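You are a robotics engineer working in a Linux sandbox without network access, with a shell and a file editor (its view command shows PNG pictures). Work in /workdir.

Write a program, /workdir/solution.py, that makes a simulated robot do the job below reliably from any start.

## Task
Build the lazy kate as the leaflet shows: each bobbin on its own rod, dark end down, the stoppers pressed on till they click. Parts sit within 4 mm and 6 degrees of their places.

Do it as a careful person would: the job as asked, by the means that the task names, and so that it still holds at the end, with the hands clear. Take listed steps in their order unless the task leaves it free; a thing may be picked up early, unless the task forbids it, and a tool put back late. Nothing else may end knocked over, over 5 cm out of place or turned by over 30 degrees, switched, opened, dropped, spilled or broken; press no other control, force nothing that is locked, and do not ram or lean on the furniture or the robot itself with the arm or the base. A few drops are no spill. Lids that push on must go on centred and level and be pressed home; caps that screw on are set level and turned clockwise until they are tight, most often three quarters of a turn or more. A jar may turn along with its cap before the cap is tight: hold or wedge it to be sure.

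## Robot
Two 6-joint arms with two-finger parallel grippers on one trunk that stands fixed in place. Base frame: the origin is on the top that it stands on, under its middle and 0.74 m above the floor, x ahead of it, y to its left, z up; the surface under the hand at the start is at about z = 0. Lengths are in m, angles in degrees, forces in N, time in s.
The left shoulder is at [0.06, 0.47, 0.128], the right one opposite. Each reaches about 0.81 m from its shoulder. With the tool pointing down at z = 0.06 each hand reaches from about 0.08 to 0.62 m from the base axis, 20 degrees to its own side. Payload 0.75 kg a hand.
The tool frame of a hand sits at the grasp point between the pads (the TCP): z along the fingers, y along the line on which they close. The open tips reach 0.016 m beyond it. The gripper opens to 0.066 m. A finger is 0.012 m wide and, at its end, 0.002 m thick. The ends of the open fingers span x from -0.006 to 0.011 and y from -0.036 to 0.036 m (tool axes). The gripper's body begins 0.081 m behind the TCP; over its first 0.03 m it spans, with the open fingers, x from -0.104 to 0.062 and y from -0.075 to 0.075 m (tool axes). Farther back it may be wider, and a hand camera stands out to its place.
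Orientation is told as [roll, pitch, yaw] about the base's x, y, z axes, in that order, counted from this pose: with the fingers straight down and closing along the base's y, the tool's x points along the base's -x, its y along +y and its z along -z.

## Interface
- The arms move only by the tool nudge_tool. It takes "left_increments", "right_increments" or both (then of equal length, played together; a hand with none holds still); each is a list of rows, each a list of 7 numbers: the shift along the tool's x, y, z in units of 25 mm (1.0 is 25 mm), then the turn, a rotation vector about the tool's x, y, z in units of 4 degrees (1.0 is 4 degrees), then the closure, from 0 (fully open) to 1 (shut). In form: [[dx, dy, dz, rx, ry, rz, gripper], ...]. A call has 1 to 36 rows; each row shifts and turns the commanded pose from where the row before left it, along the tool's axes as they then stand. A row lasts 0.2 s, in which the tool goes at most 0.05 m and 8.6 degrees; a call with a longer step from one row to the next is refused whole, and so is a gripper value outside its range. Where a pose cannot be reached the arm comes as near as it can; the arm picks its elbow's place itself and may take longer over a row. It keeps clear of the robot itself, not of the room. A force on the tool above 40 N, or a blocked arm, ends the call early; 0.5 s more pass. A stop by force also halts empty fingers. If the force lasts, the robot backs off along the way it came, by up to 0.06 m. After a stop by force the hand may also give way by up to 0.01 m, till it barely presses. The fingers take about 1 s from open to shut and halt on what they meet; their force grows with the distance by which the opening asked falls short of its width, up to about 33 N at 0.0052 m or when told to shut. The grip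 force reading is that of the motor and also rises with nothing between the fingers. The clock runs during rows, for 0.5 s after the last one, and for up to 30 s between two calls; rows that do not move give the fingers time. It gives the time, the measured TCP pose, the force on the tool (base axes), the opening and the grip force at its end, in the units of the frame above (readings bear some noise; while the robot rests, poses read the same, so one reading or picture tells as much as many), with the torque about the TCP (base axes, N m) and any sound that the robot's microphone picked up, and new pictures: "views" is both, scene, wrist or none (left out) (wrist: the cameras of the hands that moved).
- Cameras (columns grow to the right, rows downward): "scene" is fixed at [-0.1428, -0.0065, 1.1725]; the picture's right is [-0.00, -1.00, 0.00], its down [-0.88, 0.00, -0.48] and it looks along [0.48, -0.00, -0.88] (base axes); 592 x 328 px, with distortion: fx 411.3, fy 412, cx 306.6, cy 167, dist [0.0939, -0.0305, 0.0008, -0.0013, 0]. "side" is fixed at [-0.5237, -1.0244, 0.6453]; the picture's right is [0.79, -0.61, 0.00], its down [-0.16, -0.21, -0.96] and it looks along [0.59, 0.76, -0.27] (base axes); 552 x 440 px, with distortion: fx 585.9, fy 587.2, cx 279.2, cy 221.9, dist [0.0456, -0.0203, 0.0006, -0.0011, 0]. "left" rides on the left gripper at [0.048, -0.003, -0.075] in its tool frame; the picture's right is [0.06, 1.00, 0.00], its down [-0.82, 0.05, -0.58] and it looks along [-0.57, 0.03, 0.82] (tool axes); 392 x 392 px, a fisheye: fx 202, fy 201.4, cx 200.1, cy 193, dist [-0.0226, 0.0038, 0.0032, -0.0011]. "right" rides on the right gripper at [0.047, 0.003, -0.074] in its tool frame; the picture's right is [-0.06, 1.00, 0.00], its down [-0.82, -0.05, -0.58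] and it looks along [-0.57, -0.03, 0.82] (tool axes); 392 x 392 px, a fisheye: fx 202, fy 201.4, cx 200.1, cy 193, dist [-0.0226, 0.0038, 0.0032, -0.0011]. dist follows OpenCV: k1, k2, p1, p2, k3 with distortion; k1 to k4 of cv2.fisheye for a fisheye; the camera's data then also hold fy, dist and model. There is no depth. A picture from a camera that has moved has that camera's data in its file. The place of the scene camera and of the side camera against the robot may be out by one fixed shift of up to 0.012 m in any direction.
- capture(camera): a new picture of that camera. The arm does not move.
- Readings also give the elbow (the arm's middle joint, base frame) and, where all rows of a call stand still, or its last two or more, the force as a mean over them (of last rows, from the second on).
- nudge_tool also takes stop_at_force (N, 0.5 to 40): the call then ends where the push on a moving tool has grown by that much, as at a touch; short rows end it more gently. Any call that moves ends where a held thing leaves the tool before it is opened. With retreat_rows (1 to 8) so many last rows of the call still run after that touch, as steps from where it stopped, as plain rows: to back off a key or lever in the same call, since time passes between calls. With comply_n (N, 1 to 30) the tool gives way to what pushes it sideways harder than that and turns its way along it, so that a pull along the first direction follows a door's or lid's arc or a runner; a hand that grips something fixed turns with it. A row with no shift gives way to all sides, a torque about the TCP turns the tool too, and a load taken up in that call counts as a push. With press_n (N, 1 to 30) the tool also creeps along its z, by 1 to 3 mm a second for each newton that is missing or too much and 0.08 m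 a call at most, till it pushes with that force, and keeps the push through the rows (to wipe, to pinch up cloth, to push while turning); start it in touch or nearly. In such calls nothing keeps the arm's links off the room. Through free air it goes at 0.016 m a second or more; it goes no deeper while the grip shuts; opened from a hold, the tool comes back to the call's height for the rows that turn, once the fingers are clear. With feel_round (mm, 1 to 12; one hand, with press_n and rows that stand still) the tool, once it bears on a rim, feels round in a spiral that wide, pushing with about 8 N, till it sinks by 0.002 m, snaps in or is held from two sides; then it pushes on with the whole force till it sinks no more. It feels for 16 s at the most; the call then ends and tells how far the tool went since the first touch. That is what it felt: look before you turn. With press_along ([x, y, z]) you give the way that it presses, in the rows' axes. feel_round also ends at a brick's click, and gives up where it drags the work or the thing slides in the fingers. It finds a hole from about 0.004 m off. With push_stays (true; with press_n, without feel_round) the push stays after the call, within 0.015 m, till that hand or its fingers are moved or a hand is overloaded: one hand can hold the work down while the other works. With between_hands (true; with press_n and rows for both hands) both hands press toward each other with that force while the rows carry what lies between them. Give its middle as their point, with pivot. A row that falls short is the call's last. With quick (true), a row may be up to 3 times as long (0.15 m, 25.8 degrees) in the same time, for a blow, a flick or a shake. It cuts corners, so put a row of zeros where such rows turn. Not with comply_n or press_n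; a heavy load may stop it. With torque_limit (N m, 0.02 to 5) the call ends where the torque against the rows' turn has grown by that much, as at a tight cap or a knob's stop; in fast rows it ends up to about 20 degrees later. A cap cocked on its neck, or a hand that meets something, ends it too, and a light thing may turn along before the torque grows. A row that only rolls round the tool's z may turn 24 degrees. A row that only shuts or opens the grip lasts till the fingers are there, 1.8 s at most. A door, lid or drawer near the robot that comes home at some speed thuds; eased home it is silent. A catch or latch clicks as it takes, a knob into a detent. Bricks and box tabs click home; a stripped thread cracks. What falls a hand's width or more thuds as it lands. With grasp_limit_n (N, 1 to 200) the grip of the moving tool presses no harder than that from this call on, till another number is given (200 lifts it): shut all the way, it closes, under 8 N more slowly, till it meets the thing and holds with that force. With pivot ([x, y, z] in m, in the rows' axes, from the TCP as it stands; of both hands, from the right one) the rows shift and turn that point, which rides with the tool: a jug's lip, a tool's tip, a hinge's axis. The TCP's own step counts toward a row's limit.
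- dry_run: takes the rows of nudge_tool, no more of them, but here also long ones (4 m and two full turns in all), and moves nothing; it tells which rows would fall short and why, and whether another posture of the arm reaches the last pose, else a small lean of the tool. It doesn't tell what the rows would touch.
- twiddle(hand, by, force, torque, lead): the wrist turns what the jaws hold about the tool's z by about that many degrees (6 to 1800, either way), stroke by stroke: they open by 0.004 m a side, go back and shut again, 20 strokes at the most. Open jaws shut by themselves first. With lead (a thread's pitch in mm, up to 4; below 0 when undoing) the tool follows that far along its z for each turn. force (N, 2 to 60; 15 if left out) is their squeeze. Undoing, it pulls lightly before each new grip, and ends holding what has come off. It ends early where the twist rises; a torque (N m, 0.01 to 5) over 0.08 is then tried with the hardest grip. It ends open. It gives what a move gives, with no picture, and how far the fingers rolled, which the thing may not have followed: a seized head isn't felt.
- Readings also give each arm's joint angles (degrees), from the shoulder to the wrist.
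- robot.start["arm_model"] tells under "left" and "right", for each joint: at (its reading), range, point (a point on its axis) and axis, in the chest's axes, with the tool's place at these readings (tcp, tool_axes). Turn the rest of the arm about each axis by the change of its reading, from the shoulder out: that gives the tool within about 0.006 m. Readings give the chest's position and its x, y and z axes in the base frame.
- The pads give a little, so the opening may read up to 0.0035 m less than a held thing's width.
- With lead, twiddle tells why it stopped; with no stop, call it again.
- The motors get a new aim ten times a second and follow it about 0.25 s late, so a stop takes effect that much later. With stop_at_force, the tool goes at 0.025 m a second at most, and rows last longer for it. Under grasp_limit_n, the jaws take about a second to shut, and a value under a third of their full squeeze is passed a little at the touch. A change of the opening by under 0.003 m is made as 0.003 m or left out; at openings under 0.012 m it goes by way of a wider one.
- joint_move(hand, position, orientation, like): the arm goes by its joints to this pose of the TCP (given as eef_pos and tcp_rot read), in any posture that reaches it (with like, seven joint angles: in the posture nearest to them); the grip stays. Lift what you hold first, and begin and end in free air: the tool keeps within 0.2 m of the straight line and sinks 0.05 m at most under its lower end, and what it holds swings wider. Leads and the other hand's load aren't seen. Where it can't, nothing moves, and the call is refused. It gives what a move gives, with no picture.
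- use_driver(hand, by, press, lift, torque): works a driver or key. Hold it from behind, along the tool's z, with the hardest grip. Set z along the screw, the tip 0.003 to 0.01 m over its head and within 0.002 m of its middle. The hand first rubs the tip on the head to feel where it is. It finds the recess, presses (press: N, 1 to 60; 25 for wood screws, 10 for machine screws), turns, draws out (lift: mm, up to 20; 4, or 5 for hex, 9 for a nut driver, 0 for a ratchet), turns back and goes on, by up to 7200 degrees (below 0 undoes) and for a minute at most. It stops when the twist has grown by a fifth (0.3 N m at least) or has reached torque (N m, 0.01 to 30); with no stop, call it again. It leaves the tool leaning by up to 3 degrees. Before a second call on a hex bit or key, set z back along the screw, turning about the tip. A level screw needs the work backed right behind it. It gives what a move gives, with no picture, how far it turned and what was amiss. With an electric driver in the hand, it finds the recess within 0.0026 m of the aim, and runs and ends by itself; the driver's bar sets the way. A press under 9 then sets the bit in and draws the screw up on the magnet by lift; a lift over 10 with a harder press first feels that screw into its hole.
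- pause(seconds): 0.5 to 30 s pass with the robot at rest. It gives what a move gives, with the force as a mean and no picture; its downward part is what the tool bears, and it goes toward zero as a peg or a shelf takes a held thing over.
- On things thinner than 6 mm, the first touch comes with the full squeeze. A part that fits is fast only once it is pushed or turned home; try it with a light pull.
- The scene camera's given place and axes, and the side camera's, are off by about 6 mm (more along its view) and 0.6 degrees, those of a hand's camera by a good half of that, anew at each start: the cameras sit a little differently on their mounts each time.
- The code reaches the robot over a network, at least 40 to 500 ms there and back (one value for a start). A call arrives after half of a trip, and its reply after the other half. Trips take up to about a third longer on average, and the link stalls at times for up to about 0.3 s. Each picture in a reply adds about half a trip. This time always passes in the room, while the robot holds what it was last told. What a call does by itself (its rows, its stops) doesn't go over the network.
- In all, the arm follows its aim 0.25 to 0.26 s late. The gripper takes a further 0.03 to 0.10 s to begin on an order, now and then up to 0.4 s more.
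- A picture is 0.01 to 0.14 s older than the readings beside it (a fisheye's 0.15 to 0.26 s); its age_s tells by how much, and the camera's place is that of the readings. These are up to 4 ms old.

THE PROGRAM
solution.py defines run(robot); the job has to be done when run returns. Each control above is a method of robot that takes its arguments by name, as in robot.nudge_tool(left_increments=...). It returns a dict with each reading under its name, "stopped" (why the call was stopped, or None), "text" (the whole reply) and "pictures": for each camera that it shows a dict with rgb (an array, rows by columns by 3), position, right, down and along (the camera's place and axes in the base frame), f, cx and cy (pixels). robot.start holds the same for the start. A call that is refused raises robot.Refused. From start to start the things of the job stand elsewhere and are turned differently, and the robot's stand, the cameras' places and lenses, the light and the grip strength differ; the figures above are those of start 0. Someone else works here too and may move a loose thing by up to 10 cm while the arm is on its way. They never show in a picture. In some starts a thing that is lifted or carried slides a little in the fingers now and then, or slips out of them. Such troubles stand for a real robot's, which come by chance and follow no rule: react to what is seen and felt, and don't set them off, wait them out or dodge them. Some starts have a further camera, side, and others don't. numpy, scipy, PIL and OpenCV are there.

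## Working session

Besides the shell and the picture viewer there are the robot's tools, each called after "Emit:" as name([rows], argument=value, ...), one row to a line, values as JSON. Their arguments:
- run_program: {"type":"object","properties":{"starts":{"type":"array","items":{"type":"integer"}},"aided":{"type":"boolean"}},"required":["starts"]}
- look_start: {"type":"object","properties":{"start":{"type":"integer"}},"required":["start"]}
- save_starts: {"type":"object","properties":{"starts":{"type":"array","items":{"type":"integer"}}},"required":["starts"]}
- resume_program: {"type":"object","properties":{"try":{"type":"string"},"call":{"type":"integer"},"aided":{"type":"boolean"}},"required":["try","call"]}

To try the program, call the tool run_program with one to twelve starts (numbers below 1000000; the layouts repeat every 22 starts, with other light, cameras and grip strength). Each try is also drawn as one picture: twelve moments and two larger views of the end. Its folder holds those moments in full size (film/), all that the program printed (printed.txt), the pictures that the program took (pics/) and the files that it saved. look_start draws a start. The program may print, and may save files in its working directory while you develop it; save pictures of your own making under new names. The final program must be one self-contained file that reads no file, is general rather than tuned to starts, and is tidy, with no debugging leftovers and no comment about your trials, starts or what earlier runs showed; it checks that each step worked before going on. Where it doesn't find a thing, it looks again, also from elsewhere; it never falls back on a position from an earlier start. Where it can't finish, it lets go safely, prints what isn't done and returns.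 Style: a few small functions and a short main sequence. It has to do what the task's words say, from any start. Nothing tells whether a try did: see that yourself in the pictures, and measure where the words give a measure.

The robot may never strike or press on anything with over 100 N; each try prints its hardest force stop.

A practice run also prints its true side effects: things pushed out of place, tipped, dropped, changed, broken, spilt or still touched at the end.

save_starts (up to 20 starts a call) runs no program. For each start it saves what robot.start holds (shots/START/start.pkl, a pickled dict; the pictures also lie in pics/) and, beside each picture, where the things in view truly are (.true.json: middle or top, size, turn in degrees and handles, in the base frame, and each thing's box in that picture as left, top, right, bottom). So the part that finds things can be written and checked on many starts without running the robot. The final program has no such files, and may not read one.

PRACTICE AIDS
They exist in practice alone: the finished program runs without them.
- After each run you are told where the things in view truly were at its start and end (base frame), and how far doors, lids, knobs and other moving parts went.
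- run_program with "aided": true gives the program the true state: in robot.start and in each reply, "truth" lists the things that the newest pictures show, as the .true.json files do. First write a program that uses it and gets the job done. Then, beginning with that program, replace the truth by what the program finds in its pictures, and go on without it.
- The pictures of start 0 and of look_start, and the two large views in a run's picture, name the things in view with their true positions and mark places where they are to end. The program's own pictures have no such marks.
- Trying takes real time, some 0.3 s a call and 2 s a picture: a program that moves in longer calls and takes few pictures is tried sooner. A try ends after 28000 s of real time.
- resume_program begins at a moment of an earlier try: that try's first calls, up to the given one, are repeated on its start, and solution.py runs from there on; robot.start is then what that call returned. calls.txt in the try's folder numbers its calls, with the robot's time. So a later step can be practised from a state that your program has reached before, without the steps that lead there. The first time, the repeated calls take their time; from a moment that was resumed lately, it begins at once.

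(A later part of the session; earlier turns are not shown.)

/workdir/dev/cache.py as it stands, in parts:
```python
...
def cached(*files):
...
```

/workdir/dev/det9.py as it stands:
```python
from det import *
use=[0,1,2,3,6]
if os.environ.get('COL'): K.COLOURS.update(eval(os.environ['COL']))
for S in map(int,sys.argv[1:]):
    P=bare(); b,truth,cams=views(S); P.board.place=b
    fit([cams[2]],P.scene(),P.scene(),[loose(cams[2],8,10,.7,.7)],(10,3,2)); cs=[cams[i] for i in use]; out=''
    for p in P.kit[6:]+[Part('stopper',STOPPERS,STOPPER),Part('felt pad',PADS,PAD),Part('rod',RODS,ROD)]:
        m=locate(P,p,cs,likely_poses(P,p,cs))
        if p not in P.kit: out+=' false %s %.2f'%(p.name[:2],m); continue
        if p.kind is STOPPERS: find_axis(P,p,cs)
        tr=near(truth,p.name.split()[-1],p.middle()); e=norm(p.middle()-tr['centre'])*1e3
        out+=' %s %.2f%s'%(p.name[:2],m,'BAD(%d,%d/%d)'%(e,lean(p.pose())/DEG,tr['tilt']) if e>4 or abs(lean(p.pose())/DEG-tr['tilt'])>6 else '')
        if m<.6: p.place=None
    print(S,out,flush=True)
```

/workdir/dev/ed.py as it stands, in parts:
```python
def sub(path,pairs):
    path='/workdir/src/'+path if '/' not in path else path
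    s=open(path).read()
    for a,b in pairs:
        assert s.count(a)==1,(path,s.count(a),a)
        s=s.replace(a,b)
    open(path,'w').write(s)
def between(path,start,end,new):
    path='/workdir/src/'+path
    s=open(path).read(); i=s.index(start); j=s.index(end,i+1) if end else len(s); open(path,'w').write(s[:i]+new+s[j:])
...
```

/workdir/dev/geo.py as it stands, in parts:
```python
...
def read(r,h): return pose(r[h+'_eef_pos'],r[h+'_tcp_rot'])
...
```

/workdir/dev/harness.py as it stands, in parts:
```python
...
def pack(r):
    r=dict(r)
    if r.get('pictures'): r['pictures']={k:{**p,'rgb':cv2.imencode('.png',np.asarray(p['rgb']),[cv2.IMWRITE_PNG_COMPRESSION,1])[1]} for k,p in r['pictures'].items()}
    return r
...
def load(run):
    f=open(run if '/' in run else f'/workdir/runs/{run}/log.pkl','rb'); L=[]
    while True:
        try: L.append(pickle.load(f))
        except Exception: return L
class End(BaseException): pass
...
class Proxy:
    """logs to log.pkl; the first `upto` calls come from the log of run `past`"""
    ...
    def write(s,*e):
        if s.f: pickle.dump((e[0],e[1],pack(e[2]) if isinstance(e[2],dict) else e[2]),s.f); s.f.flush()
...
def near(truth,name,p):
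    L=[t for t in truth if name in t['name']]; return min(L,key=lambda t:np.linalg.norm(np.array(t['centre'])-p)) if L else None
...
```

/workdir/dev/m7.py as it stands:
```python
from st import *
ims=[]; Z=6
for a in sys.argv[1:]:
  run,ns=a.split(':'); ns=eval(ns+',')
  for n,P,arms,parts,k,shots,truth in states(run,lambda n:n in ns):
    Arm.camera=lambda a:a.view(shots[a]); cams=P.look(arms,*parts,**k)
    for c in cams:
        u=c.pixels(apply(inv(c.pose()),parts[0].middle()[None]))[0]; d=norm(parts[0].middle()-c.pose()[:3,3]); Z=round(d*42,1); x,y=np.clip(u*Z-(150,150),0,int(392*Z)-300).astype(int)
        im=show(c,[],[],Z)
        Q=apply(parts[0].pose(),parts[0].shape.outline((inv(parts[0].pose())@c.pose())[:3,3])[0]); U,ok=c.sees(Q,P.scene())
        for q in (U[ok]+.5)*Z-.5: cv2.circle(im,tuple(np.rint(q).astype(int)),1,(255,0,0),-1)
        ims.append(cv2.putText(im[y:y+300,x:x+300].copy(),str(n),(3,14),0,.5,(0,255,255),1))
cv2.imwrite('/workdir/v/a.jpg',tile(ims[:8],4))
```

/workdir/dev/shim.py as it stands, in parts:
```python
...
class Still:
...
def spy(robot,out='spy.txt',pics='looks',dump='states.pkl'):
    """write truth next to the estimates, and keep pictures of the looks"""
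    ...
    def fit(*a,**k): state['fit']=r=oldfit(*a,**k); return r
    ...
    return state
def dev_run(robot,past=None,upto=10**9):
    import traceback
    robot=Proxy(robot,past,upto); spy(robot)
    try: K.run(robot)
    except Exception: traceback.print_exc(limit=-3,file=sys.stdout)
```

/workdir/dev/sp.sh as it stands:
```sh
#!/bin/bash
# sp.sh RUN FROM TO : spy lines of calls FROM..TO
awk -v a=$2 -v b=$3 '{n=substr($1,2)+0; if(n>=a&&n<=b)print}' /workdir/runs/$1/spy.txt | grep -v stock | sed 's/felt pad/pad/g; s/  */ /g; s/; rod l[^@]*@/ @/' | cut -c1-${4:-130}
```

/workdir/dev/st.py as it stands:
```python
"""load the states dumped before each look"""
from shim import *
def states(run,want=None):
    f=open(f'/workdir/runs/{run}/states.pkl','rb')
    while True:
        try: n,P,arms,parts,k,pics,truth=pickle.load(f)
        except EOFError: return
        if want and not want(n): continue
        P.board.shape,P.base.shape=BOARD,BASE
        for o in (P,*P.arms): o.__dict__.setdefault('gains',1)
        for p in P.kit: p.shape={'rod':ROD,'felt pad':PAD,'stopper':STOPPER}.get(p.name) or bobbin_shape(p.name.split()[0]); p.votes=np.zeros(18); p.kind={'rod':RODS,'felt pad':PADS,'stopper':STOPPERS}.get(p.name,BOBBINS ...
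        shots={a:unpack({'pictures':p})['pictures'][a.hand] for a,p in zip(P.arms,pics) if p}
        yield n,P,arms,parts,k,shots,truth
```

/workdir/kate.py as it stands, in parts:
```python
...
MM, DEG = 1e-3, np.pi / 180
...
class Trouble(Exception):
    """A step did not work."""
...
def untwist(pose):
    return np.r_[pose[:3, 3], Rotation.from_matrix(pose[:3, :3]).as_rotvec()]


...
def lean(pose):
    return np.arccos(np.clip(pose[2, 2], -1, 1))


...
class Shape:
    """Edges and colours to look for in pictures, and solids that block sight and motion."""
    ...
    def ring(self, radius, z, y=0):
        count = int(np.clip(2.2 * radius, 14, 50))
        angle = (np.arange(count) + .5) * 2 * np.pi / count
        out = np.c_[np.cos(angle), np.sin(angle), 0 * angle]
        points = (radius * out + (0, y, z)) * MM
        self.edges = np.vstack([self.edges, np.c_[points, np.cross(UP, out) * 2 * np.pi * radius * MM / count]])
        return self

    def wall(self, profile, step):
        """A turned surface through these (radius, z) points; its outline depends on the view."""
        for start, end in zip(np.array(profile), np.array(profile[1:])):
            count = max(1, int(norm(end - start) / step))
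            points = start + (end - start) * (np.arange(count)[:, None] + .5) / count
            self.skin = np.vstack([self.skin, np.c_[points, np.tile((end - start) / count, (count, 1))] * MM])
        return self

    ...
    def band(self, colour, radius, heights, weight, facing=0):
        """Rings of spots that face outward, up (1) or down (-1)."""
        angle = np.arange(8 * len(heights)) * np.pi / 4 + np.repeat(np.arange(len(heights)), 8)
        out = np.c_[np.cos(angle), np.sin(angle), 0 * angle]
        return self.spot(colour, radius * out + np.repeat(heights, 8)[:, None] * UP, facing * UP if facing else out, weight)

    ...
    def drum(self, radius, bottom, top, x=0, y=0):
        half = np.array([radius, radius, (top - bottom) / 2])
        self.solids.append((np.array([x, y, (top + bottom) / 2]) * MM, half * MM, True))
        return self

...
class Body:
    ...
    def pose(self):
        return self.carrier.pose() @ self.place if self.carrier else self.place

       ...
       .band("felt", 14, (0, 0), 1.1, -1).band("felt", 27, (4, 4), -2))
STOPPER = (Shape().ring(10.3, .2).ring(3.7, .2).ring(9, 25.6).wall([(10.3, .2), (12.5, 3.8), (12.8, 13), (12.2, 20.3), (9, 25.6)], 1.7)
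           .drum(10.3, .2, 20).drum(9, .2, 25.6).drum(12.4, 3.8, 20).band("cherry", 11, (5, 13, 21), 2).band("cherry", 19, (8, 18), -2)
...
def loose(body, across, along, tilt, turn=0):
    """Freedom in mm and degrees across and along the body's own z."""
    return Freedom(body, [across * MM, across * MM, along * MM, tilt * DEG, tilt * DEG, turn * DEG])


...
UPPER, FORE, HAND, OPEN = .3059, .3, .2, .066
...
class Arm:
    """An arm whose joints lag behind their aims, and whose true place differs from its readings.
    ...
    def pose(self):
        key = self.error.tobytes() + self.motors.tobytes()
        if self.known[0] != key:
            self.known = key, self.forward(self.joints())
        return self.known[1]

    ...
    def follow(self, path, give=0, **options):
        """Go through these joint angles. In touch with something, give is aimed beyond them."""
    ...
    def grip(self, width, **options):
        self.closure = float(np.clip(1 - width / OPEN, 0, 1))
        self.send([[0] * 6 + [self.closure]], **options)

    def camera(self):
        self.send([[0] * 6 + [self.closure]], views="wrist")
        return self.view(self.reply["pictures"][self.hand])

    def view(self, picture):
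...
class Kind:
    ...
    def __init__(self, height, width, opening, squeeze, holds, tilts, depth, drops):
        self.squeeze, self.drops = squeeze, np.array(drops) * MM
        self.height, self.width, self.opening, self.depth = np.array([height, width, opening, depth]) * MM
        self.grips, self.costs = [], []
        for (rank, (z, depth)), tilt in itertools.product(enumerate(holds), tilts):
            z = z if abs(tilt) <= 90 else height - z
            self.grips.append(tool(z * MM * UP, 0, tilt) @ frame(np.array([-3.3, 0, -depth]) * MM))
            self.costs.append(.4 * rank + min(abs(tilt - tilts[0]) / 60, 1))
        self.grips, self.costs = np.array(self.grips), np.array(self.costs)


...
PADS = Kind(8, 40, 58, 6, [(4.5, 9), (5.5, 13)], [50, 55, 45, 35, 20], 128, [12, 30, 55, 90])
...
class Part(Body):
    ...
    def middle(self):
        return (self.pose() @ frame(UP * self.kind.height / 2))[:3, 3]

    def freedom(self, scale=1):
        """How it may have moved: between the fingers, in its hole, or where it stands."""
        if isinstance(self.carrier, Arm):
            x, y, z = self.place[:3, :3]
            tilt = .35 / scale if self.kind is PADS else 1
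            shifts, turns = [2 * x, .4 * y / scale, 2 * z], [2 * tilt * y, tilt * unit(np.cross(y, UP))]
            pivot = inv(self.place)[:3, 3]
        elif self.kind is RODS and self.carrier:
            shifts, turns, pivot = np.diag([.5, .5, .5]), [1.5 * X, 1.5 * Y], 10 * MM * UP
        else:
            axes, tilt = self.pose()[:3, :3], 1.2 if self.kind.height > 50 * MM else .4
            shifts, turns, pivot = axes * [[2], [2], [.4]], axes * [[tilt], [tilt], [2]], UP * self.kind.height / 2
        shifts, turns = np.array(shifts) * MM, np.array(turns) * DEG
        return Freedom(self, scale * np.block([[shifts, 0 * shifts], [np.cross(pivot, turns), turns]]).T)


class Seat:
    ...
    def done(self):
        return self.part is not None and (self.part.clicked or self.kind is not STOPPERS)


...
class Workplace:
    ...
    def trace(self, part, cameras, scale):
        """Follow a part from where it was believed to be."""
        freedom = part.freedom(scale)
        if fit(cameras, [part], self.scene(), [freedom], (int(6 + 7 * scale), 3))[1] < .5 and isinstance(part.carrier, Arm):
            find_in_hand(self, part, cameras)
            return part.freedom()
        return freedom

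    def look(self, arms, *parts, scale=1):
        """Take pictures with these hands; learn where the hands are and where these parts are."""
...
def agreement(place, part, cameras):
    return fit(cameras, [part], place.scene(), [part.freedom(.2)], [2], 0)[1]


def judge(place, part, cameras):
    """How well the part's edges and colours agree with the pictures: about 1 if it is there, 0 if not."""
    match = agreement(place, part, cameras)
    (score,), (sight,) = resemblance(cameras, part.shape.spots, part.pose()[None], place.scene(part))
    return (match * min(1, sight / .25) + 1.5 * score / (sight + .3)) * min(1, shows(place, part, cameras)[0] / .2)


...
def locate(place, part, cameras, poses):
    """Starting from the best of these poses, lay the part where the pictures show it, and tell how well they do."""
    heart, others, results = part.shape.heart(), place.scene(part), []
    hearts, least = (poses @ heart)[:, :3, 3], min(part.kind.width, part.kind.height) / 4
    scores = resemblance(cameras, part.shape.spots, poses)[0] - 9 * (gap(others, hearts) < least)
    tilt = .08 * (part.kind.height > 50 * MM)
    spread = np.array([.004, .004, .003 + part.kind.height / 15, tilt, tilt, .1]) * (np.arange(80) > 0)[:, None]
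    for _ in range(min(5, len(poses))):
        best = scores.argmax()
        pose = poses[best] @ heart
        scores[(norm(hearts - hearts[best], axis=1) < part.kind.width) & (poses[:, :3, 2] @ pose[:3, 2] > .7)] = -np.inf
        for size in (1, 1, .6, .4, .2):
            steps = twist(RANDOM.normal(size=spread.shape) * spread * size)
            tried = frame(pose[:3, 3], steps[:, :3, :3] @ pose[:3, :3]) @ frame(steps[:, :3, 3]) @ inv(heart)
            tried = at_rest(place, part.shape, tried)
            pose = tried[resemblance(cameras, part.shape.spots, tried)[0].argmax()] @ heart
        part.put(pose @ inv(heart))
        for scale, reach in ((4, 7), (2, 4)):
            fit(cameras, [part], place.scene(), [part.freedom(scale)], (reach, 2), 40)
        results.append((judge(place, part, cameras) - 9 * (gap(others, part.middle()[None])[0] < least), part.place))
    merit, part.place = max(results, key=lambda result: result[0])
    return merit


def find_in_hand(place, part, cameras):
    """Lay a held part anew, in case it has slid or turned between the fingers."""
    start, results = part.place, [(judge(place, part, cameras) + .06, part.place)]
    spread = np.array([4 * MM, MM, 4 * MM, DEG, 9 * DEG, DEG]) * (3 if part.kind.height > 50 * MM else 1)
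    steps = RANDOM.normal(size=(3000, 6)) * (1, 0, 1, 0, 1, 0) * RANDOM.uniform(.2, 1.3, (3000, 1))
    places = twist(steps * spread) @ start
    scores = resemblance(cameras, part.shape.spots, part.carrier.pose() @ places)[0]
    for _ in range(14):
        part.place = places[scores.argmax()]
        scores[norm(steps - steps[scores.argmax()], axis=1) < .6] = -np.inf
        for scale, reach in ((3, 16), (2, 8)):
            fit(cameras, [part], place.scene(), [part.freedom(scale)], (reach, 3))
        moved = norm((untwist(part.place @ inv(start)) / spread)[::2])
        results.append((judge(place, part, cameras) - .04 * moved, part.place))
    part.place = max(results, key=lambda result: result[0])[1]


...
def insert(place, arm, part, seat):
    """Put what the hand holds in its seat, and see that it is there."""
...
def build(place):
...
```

```bash
cd /workdir/dev; cat > sl.py <<'E'
"""changes of the believed in-hand pose between looks"""
from st import *
import glob,collections
A=collections.defaultdict(list)
for d in sorted(sum([glob.glob(f'/workdir/runs/{a}*') for a in sys.argv[1:]],[])):
    run=os.path.basename(d); hist=[]
    def flush():
        if len(hist)>2:
            H=np.array([h[1] for h in hist]); name=hist[0][2]; A[name.split()[-1]].append(H[-1])
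            if np.abs(H[-1,:3]).max()>3.5 or np.abs(H[-1,3:]).max()>5: print(run,hist[0][0],name,' '.join('(%.0f %.0f|%.0f)'%(h[0],h[2],h[4]) for h in H[1:9]))
        hist.clear()
    for n,P,arms,parts,k,shots,truth in states(run):
        p=parts[0] if parts else None
        if p is None or not isinstance(p.carrier,Arm): flush(); continue
        if not hist: first=p.place
        hist.append((n,untwist(p.place@inv(first))/([MM]*3+[DEG]*3),p.name))
for k in A: print(k,len(A[k]),np.mean(A[k],0),np.std(A[k],0))
E
python3 sl.py 019 020 | grep -v start60 | cut -c1-170
```

```text
019_start0 27 teal bobbin (-0 0|2) (1 1|4) (3 5|4)
019_start0 524 stopper (5 2|1) (6 1|1) (6 1|1) (6 1|0) (6 1|0)
019_start10 27 teal bobbin (1 -4|-5) (0 -5|-5) (-1 -6|-4)
019_start10 547 stopper (1 -0|-9) (1 0|-7) (1 0|-6) (1 -0|-6) (1 -0|-7) (2 -1|-6) (1 -0|-6) (1 -0|-6)
019_start11 299 teal bobbin (-1 -0|8) (-2 -0|11) (-2 -0|11) (-2 -0|11) (-2 -0|11) (-2 -0|11) (-2 -0|11) (-2 -0|11)
019_start12 237 grey bobbin (1 -0|2) (0 -0|3) (1 -0|3) (1 -1|6) (1 -1|6) (1 -1|6) (1 -0|6) (1 -1|6)
019_start16 27 teal bobbin (0 -5|-4) (1 -5|-4) (0 -6|-4)
019_start16 159 felt pad (-0 -1|-0) (1 -3|0) (1 -4|0) (1 -4|0) (1 -4|0) (1 -4|1) (1 -4|0)
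019_start16 240 felt pad (0 -1|0) (8 -1|1) (8 -1|2) (8 -1|2) (8 -1|2) (8 -1|2) (8 -1|2) (7 -1|2)
019_start16 404 orange bobbin (-1 -11|-0) (-1 -12|0) (-2 -12|0) (-1 -12|0) (-1 -12|1) (-2 -12|1) (-2 -12|1) (-1 -12|1)
019_start16 594 stopper (-6 1|3) (-5 -2|3) (-5 -1|3)
019_start2 26 rod (-2 -1|2) (-1 -0|1) (-2 -0|1) (-1 -0|1) (-1 1|5) (-2 1|5) (-2 1|5) (-2 0|5)
019_start2 252 felt pad (0 -4|-0) (0 -4|-0) (-0 -3|-0) (1 -4|-0) (1 -4|-0) (1 -4|-0) (1 -4|-0) (1 -4|-0)
019_start2 348 teal bobbin (-7 -1|1) (-15 1|4) (-15 1|4) (-14 -0|6) (-14 -2|5) (-14 -2|5) (-14 -1|5) (-13 -4|7)
019_start20 333 teal bobbin (-3 10|1) (6 1|9) (5 2|8) (6 2|9) (10 4|11) (14 5|11) (17 8|11) (17 8|12)
019_start20 420 orange bobbin (1 -2|1) (1 -4|4) (1 -4|4) (1 -4|4) (1 -4|4) (1 -3|4) (1 -4|4)
019_start3 44 teal bobbin (2 4|10) (2 2|13) (-1 2|21)
019_start4 85 rod (-2 -2|2) (-1 -2|2) (-1 -1|2) (-1 -1|2) (-2 -2|2) (-2 -1|4) (-2 -1|4) (-2 -1|4)
019_start8 203 felt pad (0 -1|0) (2 -2|-2) (4 0|-2) (4 0|-2) (4 0|-3) (4 -0|-3) (4 -0|-4) (4 -0|-4)
020_start46 482 stopper (-1 2|-1) (1 -1|-2) (1 -1|-4) (1 -1|-4) (1 -2|-5)
020_start48 27 rod (-1 0|1) (-3 2|3) (-3 3|4) (-4 3|4) (-3 3|5) (-3 2|5)
020_start48 95 rod (-1 -2|1) (-2 -0|2) (-2 -1|1) (-2 -1|5) (-5 -1|6) (-3 -0|6) (-3 -1|5) (-6 -0|1)
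020_start48 296 teal bobbin (16 4|11) (15 5|11) (15 5|11) (15 5|11) (15 5|11) (15 4|11) (15 4|11) (15 4|10)
020_start48 410 stopper (1 1|-1) (1 -1|7) (1 -1|6) (1 -1|6) (1 -1|6) (1 -1|7) (1 -1|7)
020_start50 514 stopper (-1 2|-1) (0 -1|-2) (0 -1|-1) (1 -1|-1) (1 -1|-0) (1 -1|-0) (1 -1|-0) (0 -1|-1)
020_start54 586 stopper (-2 -0|5) (0 -4|3) (-0 -4|3) (0 -5|3) (1 -4|-3)
020_start57 509 stopper (-1 1|-0) (1 -1|-1) (1 -2|-0) (1 -2|-0) (1 -2|-0) (-1 -1|11)
020_start57 554 stopper (-1 -1|-2) (1 -4|-1) (1 -4|-0) (1 -4|-0) (1 -4|-0) (1 -4|-0) (1 -4|0)
020_start58 54 rod (-2 2|2) (-1 0|1) (-1 0|1) (-0 0|1) (0 1|4) (-1 1|3) (-1 0|3) (-2 1|6)
020_start59 486 stopper (-0 -3|-1) (0 -4|-1) (1 -4|-0) (1 -4|1) (1 -5|2)
020_start61 299 teal bobbin (1 0|1) (1 1|1) (4 -1|4) (3 -1|4) (3 -1|4) (3 -2|4) (3 -2|4) (4 -2|4)
020_start62 348 orange bobbin (-0 0|1) (-1 2|4) (-2 2|6)
020_start63 512 stopper (-1 2|-1) (1 -2|-5) (1 -1|-2) (1 -1|-1) (1 -1|-0) (1 -2|-6)
020_start65 98 rod (-2 -2|1) (-0 -3|-1) (-0 -3|-1) (-1 -3|-1) (-1 -3|-1) (-3 -5|2)
bobbin 104 [ 0.7 -0.1 -0.9  0.   2.   0. ] [2.7 0.4 2.2 0.5 3.1 0.4]
rod 70 [-1.9  0.   0.8 -0.   2.4  0. ] [1.2 0.2 8.2 0.3 2.5 0.3]
pad 69 [ 0.5 -0.1 -1.8  0.2  0.1 -0.3] [1.2 0.4 0.8 0.3 1.2 0.4]
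stopper 69 [ 0.6 -0.1 -0.6 -0.1 -0.5  0.2] [1.3 0.3 1.3 0.8 2.8 0.9]
```

```bash
cd /workdir/dev; for a in "020_start48 286 303" "019_start16 400 411" "019_start16 236 250"; do bash sp.sh $a 150 | grep -v "stock\|judge"; echo; done; grep -h "] PICK teal" -A7 ../runs/020_start{46,54,57,62}/spy.txt | grep -B1 "width" | grep look | cut -c1-120
```

```text
[286 612s] PICK teal bobbin right [ 407. -148. 60.] grip 45 az -0 tilt 46 least 1
[289 630s] look r 295 0.72 d 2 teal bobbin l1.4/0 e[ -4.5 -16.5 0.2] 
[291 633s] look r 213 0.63 d 1 teal bobbin l2.3/0 e[ -4.7 -16.7 -0.1] 
[293 636s] look r 209 0.69 d 1 teal bobbin l0.5/0 e[ -3.6 -16.5 -0. ] 
[296 642s] in hand moved [ 5.3 0.2 3.1 0.8 3.4 -1. ] agree 0.52
[296 642s] look r 153 0.61 d 2 teal bobbin l8.1/8 e[ -3.7 -15.9 0.2] 
[296 642s] width 0.0447
[296 642s] INSERT the right teal bobbin
[297 647s] way 0 az 19
[300 654s] look lr 1017 0.65 d 1 2 teal bobbin l1.6/2 e[ -4.6 -17.1 1.6] @[-0.1 -2.9 28.6] F[ 0.9 -0.1 0.7]
[303 659s] look lr 1001 0.64 d 1 0 teal bobbin l0.2/0 e[ -3.9 -16.9 1.3] @[-0.5 -1.3 8.3] F[-0.2 -0.1 0.2]

[401 872s] look l 200 0.37 d 11 orange bobbin l0.7/0 e[-6.9 -3.9 0.4] 
[404 877s] look l 186 0.70 d 4 orange bobbin l1.7/2 e[-6.7 3.9 4.9] 
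[404 877s] width 0.0435
[404 877s] INSERT the left orange bobbin
[405 884s] way 0 az -30
[408 891s] look lr 1224 0.63 d 3 3 orange bobbin l0.6/1 e[-2.6 2.8 1. ] @[-0. -2.3 31.5] F[ 1.6 -3.5 -0.1]
[411 897s] look lr 1254 0.64 d 1 1 orange bobbin l0.4/0 e[-2.2 2.9 1. ] @[ 0.7 0.7 12.3] F[-0.3 0.7 0.4]

[237 517s] look l 226 0.72 d 1 pad l0.6/0 e[-3.3 3.2 -0. ] 
[240 523s] look l 450 0.68 d 2 pad l0.4/0 e[-2.2 1.8 0.2] 
[240 523s] width 0.0365
[240 523s] INSERT the left pad
[242 537s] way 0 az -100
[245 546s] look lr 1613 0.66 d 3 4 pad l1.6/4 e[-1.4 1.4 0.7] @[ 3.5 3.7 25.5] F[-0.3 0.6 0.2]
[248 552s] look lr 1582 0.65 d 1 1 pad l0.6/3 e[-2.2 1.4 1.1] @[ 1.9 1.8 13.2] F[0.5 0.6 0.8]
```

```bash
cd /workdir/dev; python3 m7.py 020_start57:513,522 020_start48:414 020_start54:505
```

```text
(no output)
```

View /workdir/v/a.jpg

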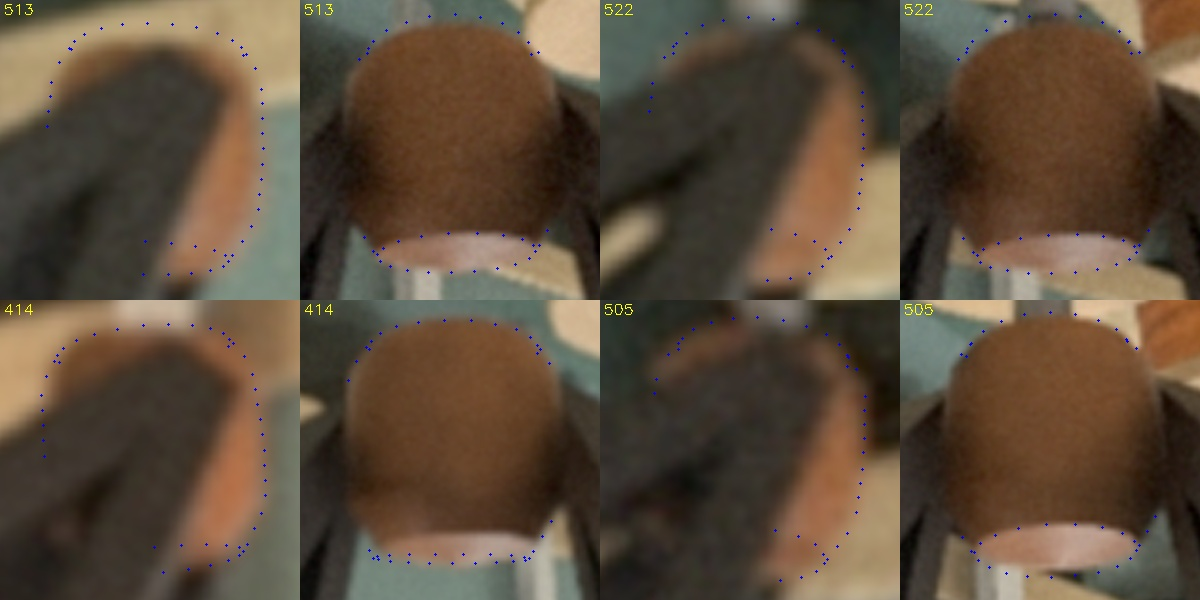

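```bash
cd /workdir/dev; cat > cs.py <<'E'
from st import *
out=open(sys.argv[1],'wb')
for run in sys.argv[2:]:
    for i,(n,P,arms,parts,k,shots,truth) in enumerate(states(run)):
        if not parts or parts[0].kind is not STOPPERS or (i%2 and isinstance(parts[0].carrier,Arm)): continue
        Arm.camera=lambda a:a.view(shots[a]); P.look(arms,*parts,**k)
        pickle.dump((run,n,P,arms,parts,k,{a:pack({'pictures':{'x':s}}) for a,s in shots.items()},truth),out)
E
export OMP_NUM_THREADS=1 OPENBLAS_NUM_THREADS=1
time (python3 cs.py /tmp/s1.pkl 020_start46 020_start48 020_start54 020_start57 019_start16 & python3 cs.py /tmp/s2.pkl 020_start59 020_start61 020_start63 020_start65 019_start10; wait)
cat > sp.py <<'E'
from cache import *
from scipy.optimize import minimize
V=[]
for run,n,P,arms,parts,k,cams,truth in cached('/tmp/s1.pkl','/tmp/s2.pkl'):
    p=parts[0]; t=near(truth,'stopper',p.middle()); C=cams(); C=[c for c in C if norm(c.pose()[:3,3]-p.middle())<.125]
    if not C or abs(lean(p.pose())/DEG-t['tilt'])>6 or judge(P,p,C)<.6: continue
    V.append((p,p.place,C[:1],[b for b in P.scene(p) if b is P.base or b is getattr(p.seat,'hole',0)],'held' if isinstance(p.carrier,Arm) else 'seated' if p.seat else 'up' if t['tilt']<10 else 'other'))
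print(len(V),{k:sum(v[4]==k for v in V) for k in set(v[4] for v in V)})
V=[v for i,v in enumerate(V) if v[4]=='other' or i%2==int(sys.argv[1])]
def shape(x):
    r0,z0,r1,z1,r2,r3,z3,r4,z4=x
    s=Shape().ring(r0,z0).ring(3.7,z0).ring(r4,z4).wall([(r0,z0),(r1,z1),(r2,13),(r3,z3),(r4,z4)],1.7).drum(r0,z0,z3).drum(r4,z0,z4).drum(min(r1,r3)+.2,z1,z3); s.spots=STOPPER.spots; return s
def score(x,show=False):
    s=shape(x); R={}
    for p,place,C,scene,k in V:
        p.shape,p.place=s,place; R.setdefault(k,[]).append(fit(C,[p],scene+[p],[loose(p,1.5,1.5 if k=='held' else .7,1.5)],(4,2),0)[1])
    if show: print(np.round(x,1).tolist(),{k:round(float(np.mean(v)),3) for k,v in R.items()},flush=True)
    return -np.mean([np.mean(v) for v in R.values()])
x=np.array([10.3,.2,12.5,3.8,12.8,12.2,20.3,9,25.6]); best=score(x,1)
for step in (.6,.4,.3,.2):
    for i in range(9):
        for d in (1,-1):
            while True:
                y=x.copy(); y[i]+=d*step*(2 if i in(3,6) else 1); s=score(y)
                if s<best-.0005: x,best=y,s
                else: break
    score(x,1)
E
time (python3 sp.py 0 > /tmp/a.txt & python3 sp.py 1 > /tmp/b.txt; wait); cat /tmp/a.txt /tmp/b.txt
```

```text
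Shell command timed out.
Tool interaction exceeded 880.0 seconds.
```

```bash

```

```text
(no output)
```

```bash
ps aux | grep python | head; ls -la /tmp/s?.pkl; cat /tmp/a.txt /tmp/b.txt | cut -c1-200; free -m; ls /workdir/dev/sp.py
```

```text
agent     8169  0.0  0.0   4320  2660 ?        S    01:51   0:00 grep python
-rw-r--r-- 1 agent agent 66062313 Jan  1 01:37 /tmp/s1.pkl
-rw-r--r-- 1 agent agent 57687391 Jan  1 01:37 /tmp/s2.pkl
               total        used        free      shared  buff/cache   available
Mem:            3984         304        3742          13         124        3680
Swap:              0           0           0
/workdir/dev/sp.py
```

```bash
cd /workdir/dev; export OMP_NUM_THREADS=1 OPENBLAS_NUM_THREADS=1
python3 - <<'E'
s=open('sp.py').read()
s=s.replace("    V.append((p,p.place,C[:1],","    [C[0].__dict__.pop(k,0) for k in ('likeness','colours','rgb')]; count+=1\n    if count%2!=int(sys.argv[1]) and t['tilt']<10: continue\n    V.append((p,p.place,C[:1],").replace("V=[]\n","V=[]; count=0\n").replace("V=[v for i,v in enumerate(V) if v[4]=='other' or i%2==int(sys.argv[1])]\n","").replace("set(v[4] for v in V)})","set(v[4] for v in V)},flush=True)")
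open('sp.py','w').write(s)
E
(ulimit -v 2000000; timeout 420 python3 sp.py 0 > /tmp/a.txt 2>&1 & timeout 420 python3 sp.py 1 > /tmp/b.txt 2>&1; wait); cat /tmp/a.txt /tmp/b.txt | cut -c1-200
```

```text
87 {'seated': 20, 'other': 5, 'up': 22, 'held': 40}
[10.3, 0.2, 12.5, 3.8, 12.8, 12.2, 20.3, 9.0, 25.6] {'up': 0.782, 'held': 0.765, 'seated': 0.699, 'other': 0.731}
[10.3, 0.8, 12.5, 2.6, 12.8, 12.2, 21.5, 9.0, 25.6] {'up': 0.815, 'held': 0.795, 'seated': 0.701, 'other': 0.772}
[10.3, 0.8, 12.5, 2.6, 13.2, 12.2, 21.5, 9.0, 25.6] {'up': 0.82, 'held': 0.798, 'seated': 0.696, 'other': 0.774}
[10.3, 0.8, 12.5, 2.6, 12.9, 12.2, 21.5, 9.0, 25.6] {'up': 0.818, 'held': 0.797, 'seated': 0.701, 'other': 0.774}
[10.3, 0.8, 12.5, 2.6, 12.9, 12.2, 21.5, 9.0, 25.6] {'up': 0.818, 'held': 0.797, 'seated': 0.701, 'other': 0.774}
87 {'held': 38, 'other': 5, 'up': 22, 'seated': 22}
[10.3, 0.2, 12.5, 3.8, 12.8, 12.2, 20.3, 9.0, 25.6] {'up': 0.798, 'held': 0.745, 'seated': 0.715, 'other': 0.731}
[10.3, 0.8, 12.5, 2.6, 12.8, 12.2, 21.5, 9.0, 25.6] {'up': 0.827, 'held': 0.766, 'seated': 0.714, 'other': 0.772}
[10.3, 0.8, 12.5, 2.6, 12.8, 12.2, 21.5, 9.0, 25.6] {'up': 0.827, 'held': 0.766, 'seated': 0.714, 'other': 0.772}
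[10.3, 0.8, 12.5, 2.6, 12.8, 12.2, 21.5, 9.0, 25.6] {'up': 0.827, 'held': 0.766, 'seated': 0.714, 'other': 0.772}
[10.3, 0.8, 12.5, 2.6, 12.8, 12.2, 21.5, 9.0, 25.6] {'up': 0.827, 'held': 0.766, 'seated': 0.714, 'other': 0.772}
```

```bash
cd /workdir/dev; python3 - <<'E'
from ed import *
between('20_shapes.py','STOPPER = (Shape()',None,'''STOPPER = (Shape().ring(10.3, .7).ring(3.7, .7).ring(9, 25.6).drum(10.3, .7, 21.5).drum(9, .7, 25.6).drum(12.4, 2.6, 21.5)
           .wall([(10.3, .7), (12.5, 2.6), (12.8, 13), (12.2, 21.5), (9, 25.6)], 1.7)
           .band("cherry", 11, (5, 13, 21), 2).band("cherry", 19, (8, 18), -2)
           .band("cherry", 7, [26], .6, 1).band("cherry", 7, [0], .6, -1))
''')
sub('50_parts.py',[
('tilt = .35 / scale if self.kind is PADS else 1','tilt = 1 if self.kind.tall else min(.35 + .3 * self.failures, 1) / scale'),
('1.2 if self.kind.height > 50 * MM else .4','1.2 if self.kind.tall else .4'),
('self.squeeze, self.drops = squeeze, np.array(drops) * MM','self.squeeze, self.drops, self.tall = squeeze, np.array(drops) * MM, height > 50')])
sub('70_finding.py',[('(3 if part.kind.height > 50 * MM else 1)','(3 if part.kind.tall else 1)'),('.08 * (part.kind.height > 50 * MM)','.08 * part.kind.tall')])
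sub('60_room.py',[('''        if fit(cameras, [part], self.scene(), [freedom], (int(6 + 7 * scale), 3))[1] < .5 and isinstance(part.carrier, Arm):
''','''        fit(cameras, [part], self.scene(), [freedom], (int(6 + 7 * scale), 3))
        own = [camera for camera in cameras if camera.carrier is part.carrier]
        if own and agreement(self, part, own) < .5:
''')])
build()
s=open('shim.py').read()
s=s[:s.index('def dev_run')]+'''def inject(robot,kinds):
    """let one part of each of these kinds fall on its way"""
    R=np.random.default_rng(int(os.getcwd().split('start')[-1])); left={k:R.integers(3) for k in kinds}; old=K.carry
    def carry(P,arm,ways):
        k=arm.load.name.split()[-1]
        if k in left and len(ways[0])==5:
            left[k]-=1
            if left[k]<0:
                del left[k]; follow=Arm.follow
                def cut(s,path,*a,**kw):
                    Arm.follow=follow; s.follow(path[:int(len(path)*R.uniform(.05,.9))+1]); s.grip(min(s.width+.02,OPEN)); s.grip(0); raise Trouble('INJECTED drop of '+k)
                Arm.follow=cut
        return old(P,arm,ways)
    K.carry=carry
def dev_run(robot,past=None,upto=10**9,drops=(),stop=None,limit=4000):
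    import traceback
    robot=Proxy(robot,past,upto); inject(robot,drops); spy(robot); old=K.advance; osv=K.survey
    def advance(P):
        if stop and stop(P): raise End()
        old(P)
    def survey(P):
        if robot.time>limit: raise End()
        osv(P)
    K.advance,K.survey=advance,survey
    try: K.run(robot)
    except End: print('ENDED by the wrapper')
    except Exception: traceback.print_exc(limit=-3,file=sys.stdout)
'''
open('shim.py','w').write(s)
E
cat > ../solution.py <<'E'
import sys, shutil; sys.path.insert(0,'/workdir/dev')
from shim import dev_run
shutil.copy('/workdir/kate.py','kate_used.py')
def run(robot): dev_run(robot,drops=('rod','pad'),stop=lambda P:all(s.done() for s in P.steps[1]),limit=1800)
E
timeout 100 python3 m5.py 020_start57 "[513,522,525]"; timeout 300 python3 det9.py 10 15 16 27
```

```text
513 0.8s stopper [13.4  4.9 -0.5] lean 0.4/1 agree 0.53
522 0.6s stopper [12.7  4.3 -0.5] lean 0.6/1 agree 0.54
525 0.6s stopper [13.6  5.6 -1. ] lean 1.7/1 agree 0.48
10  gr 0.97 te 0.89 or 1.14 st 1.02 st 1.08 st 1.02 false st 0.18 false fe 0.33 false ro -0.04
15  gr 0.86 te 1.23 or 1.25 st 1.24 st 1.12 st 1.07 false st 0.20 false fe 0.35 false ro -0.02
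16  gr 1.03 te 0.93 or 1.01 st 1.12 st 1.00 st 1.01 false st 0.11 false fe 0.56 false ro 0.14
27  gr 1.02 te 0.98 or 1.09 st 1.07 st 1.03 st 1.03 false st 0.11 false fe 0.41 false ro -8.72
```

```bash
cd /workdir; cat solution.py; wc -l src/*.py kate.py; ls runs | tail -15
```

```text
import sys, shutil; sys.path.insert(0,'/workdir/dev')
from shim import dev_run
shutil.copy('/workdir/kate.py','kate_used.py')
def run(robot): dev_run(robot,drops=('rod','pad'),stop=lambda P:all(s.done() for s in P.steps[1]),limit=1800)
    73 src/10_geometry.py
   180 src/20_shapes.py
   204 src/30_vision.py
   210 src/40_arm.py
   102 src/50_parts.py
   143 src/60_room.py
   220 src/70_finding.py
   255 src/80_skills.py
    90 src/90_main.py
  1477 kate.py
  2954 total
019_start4
019_start8
019_start9
020_start46
020_start48
020_start50
020_start54
020_start57
020_start58
020_start59
020_start60
020_start61
020_start62
020_start63
020_start65
```

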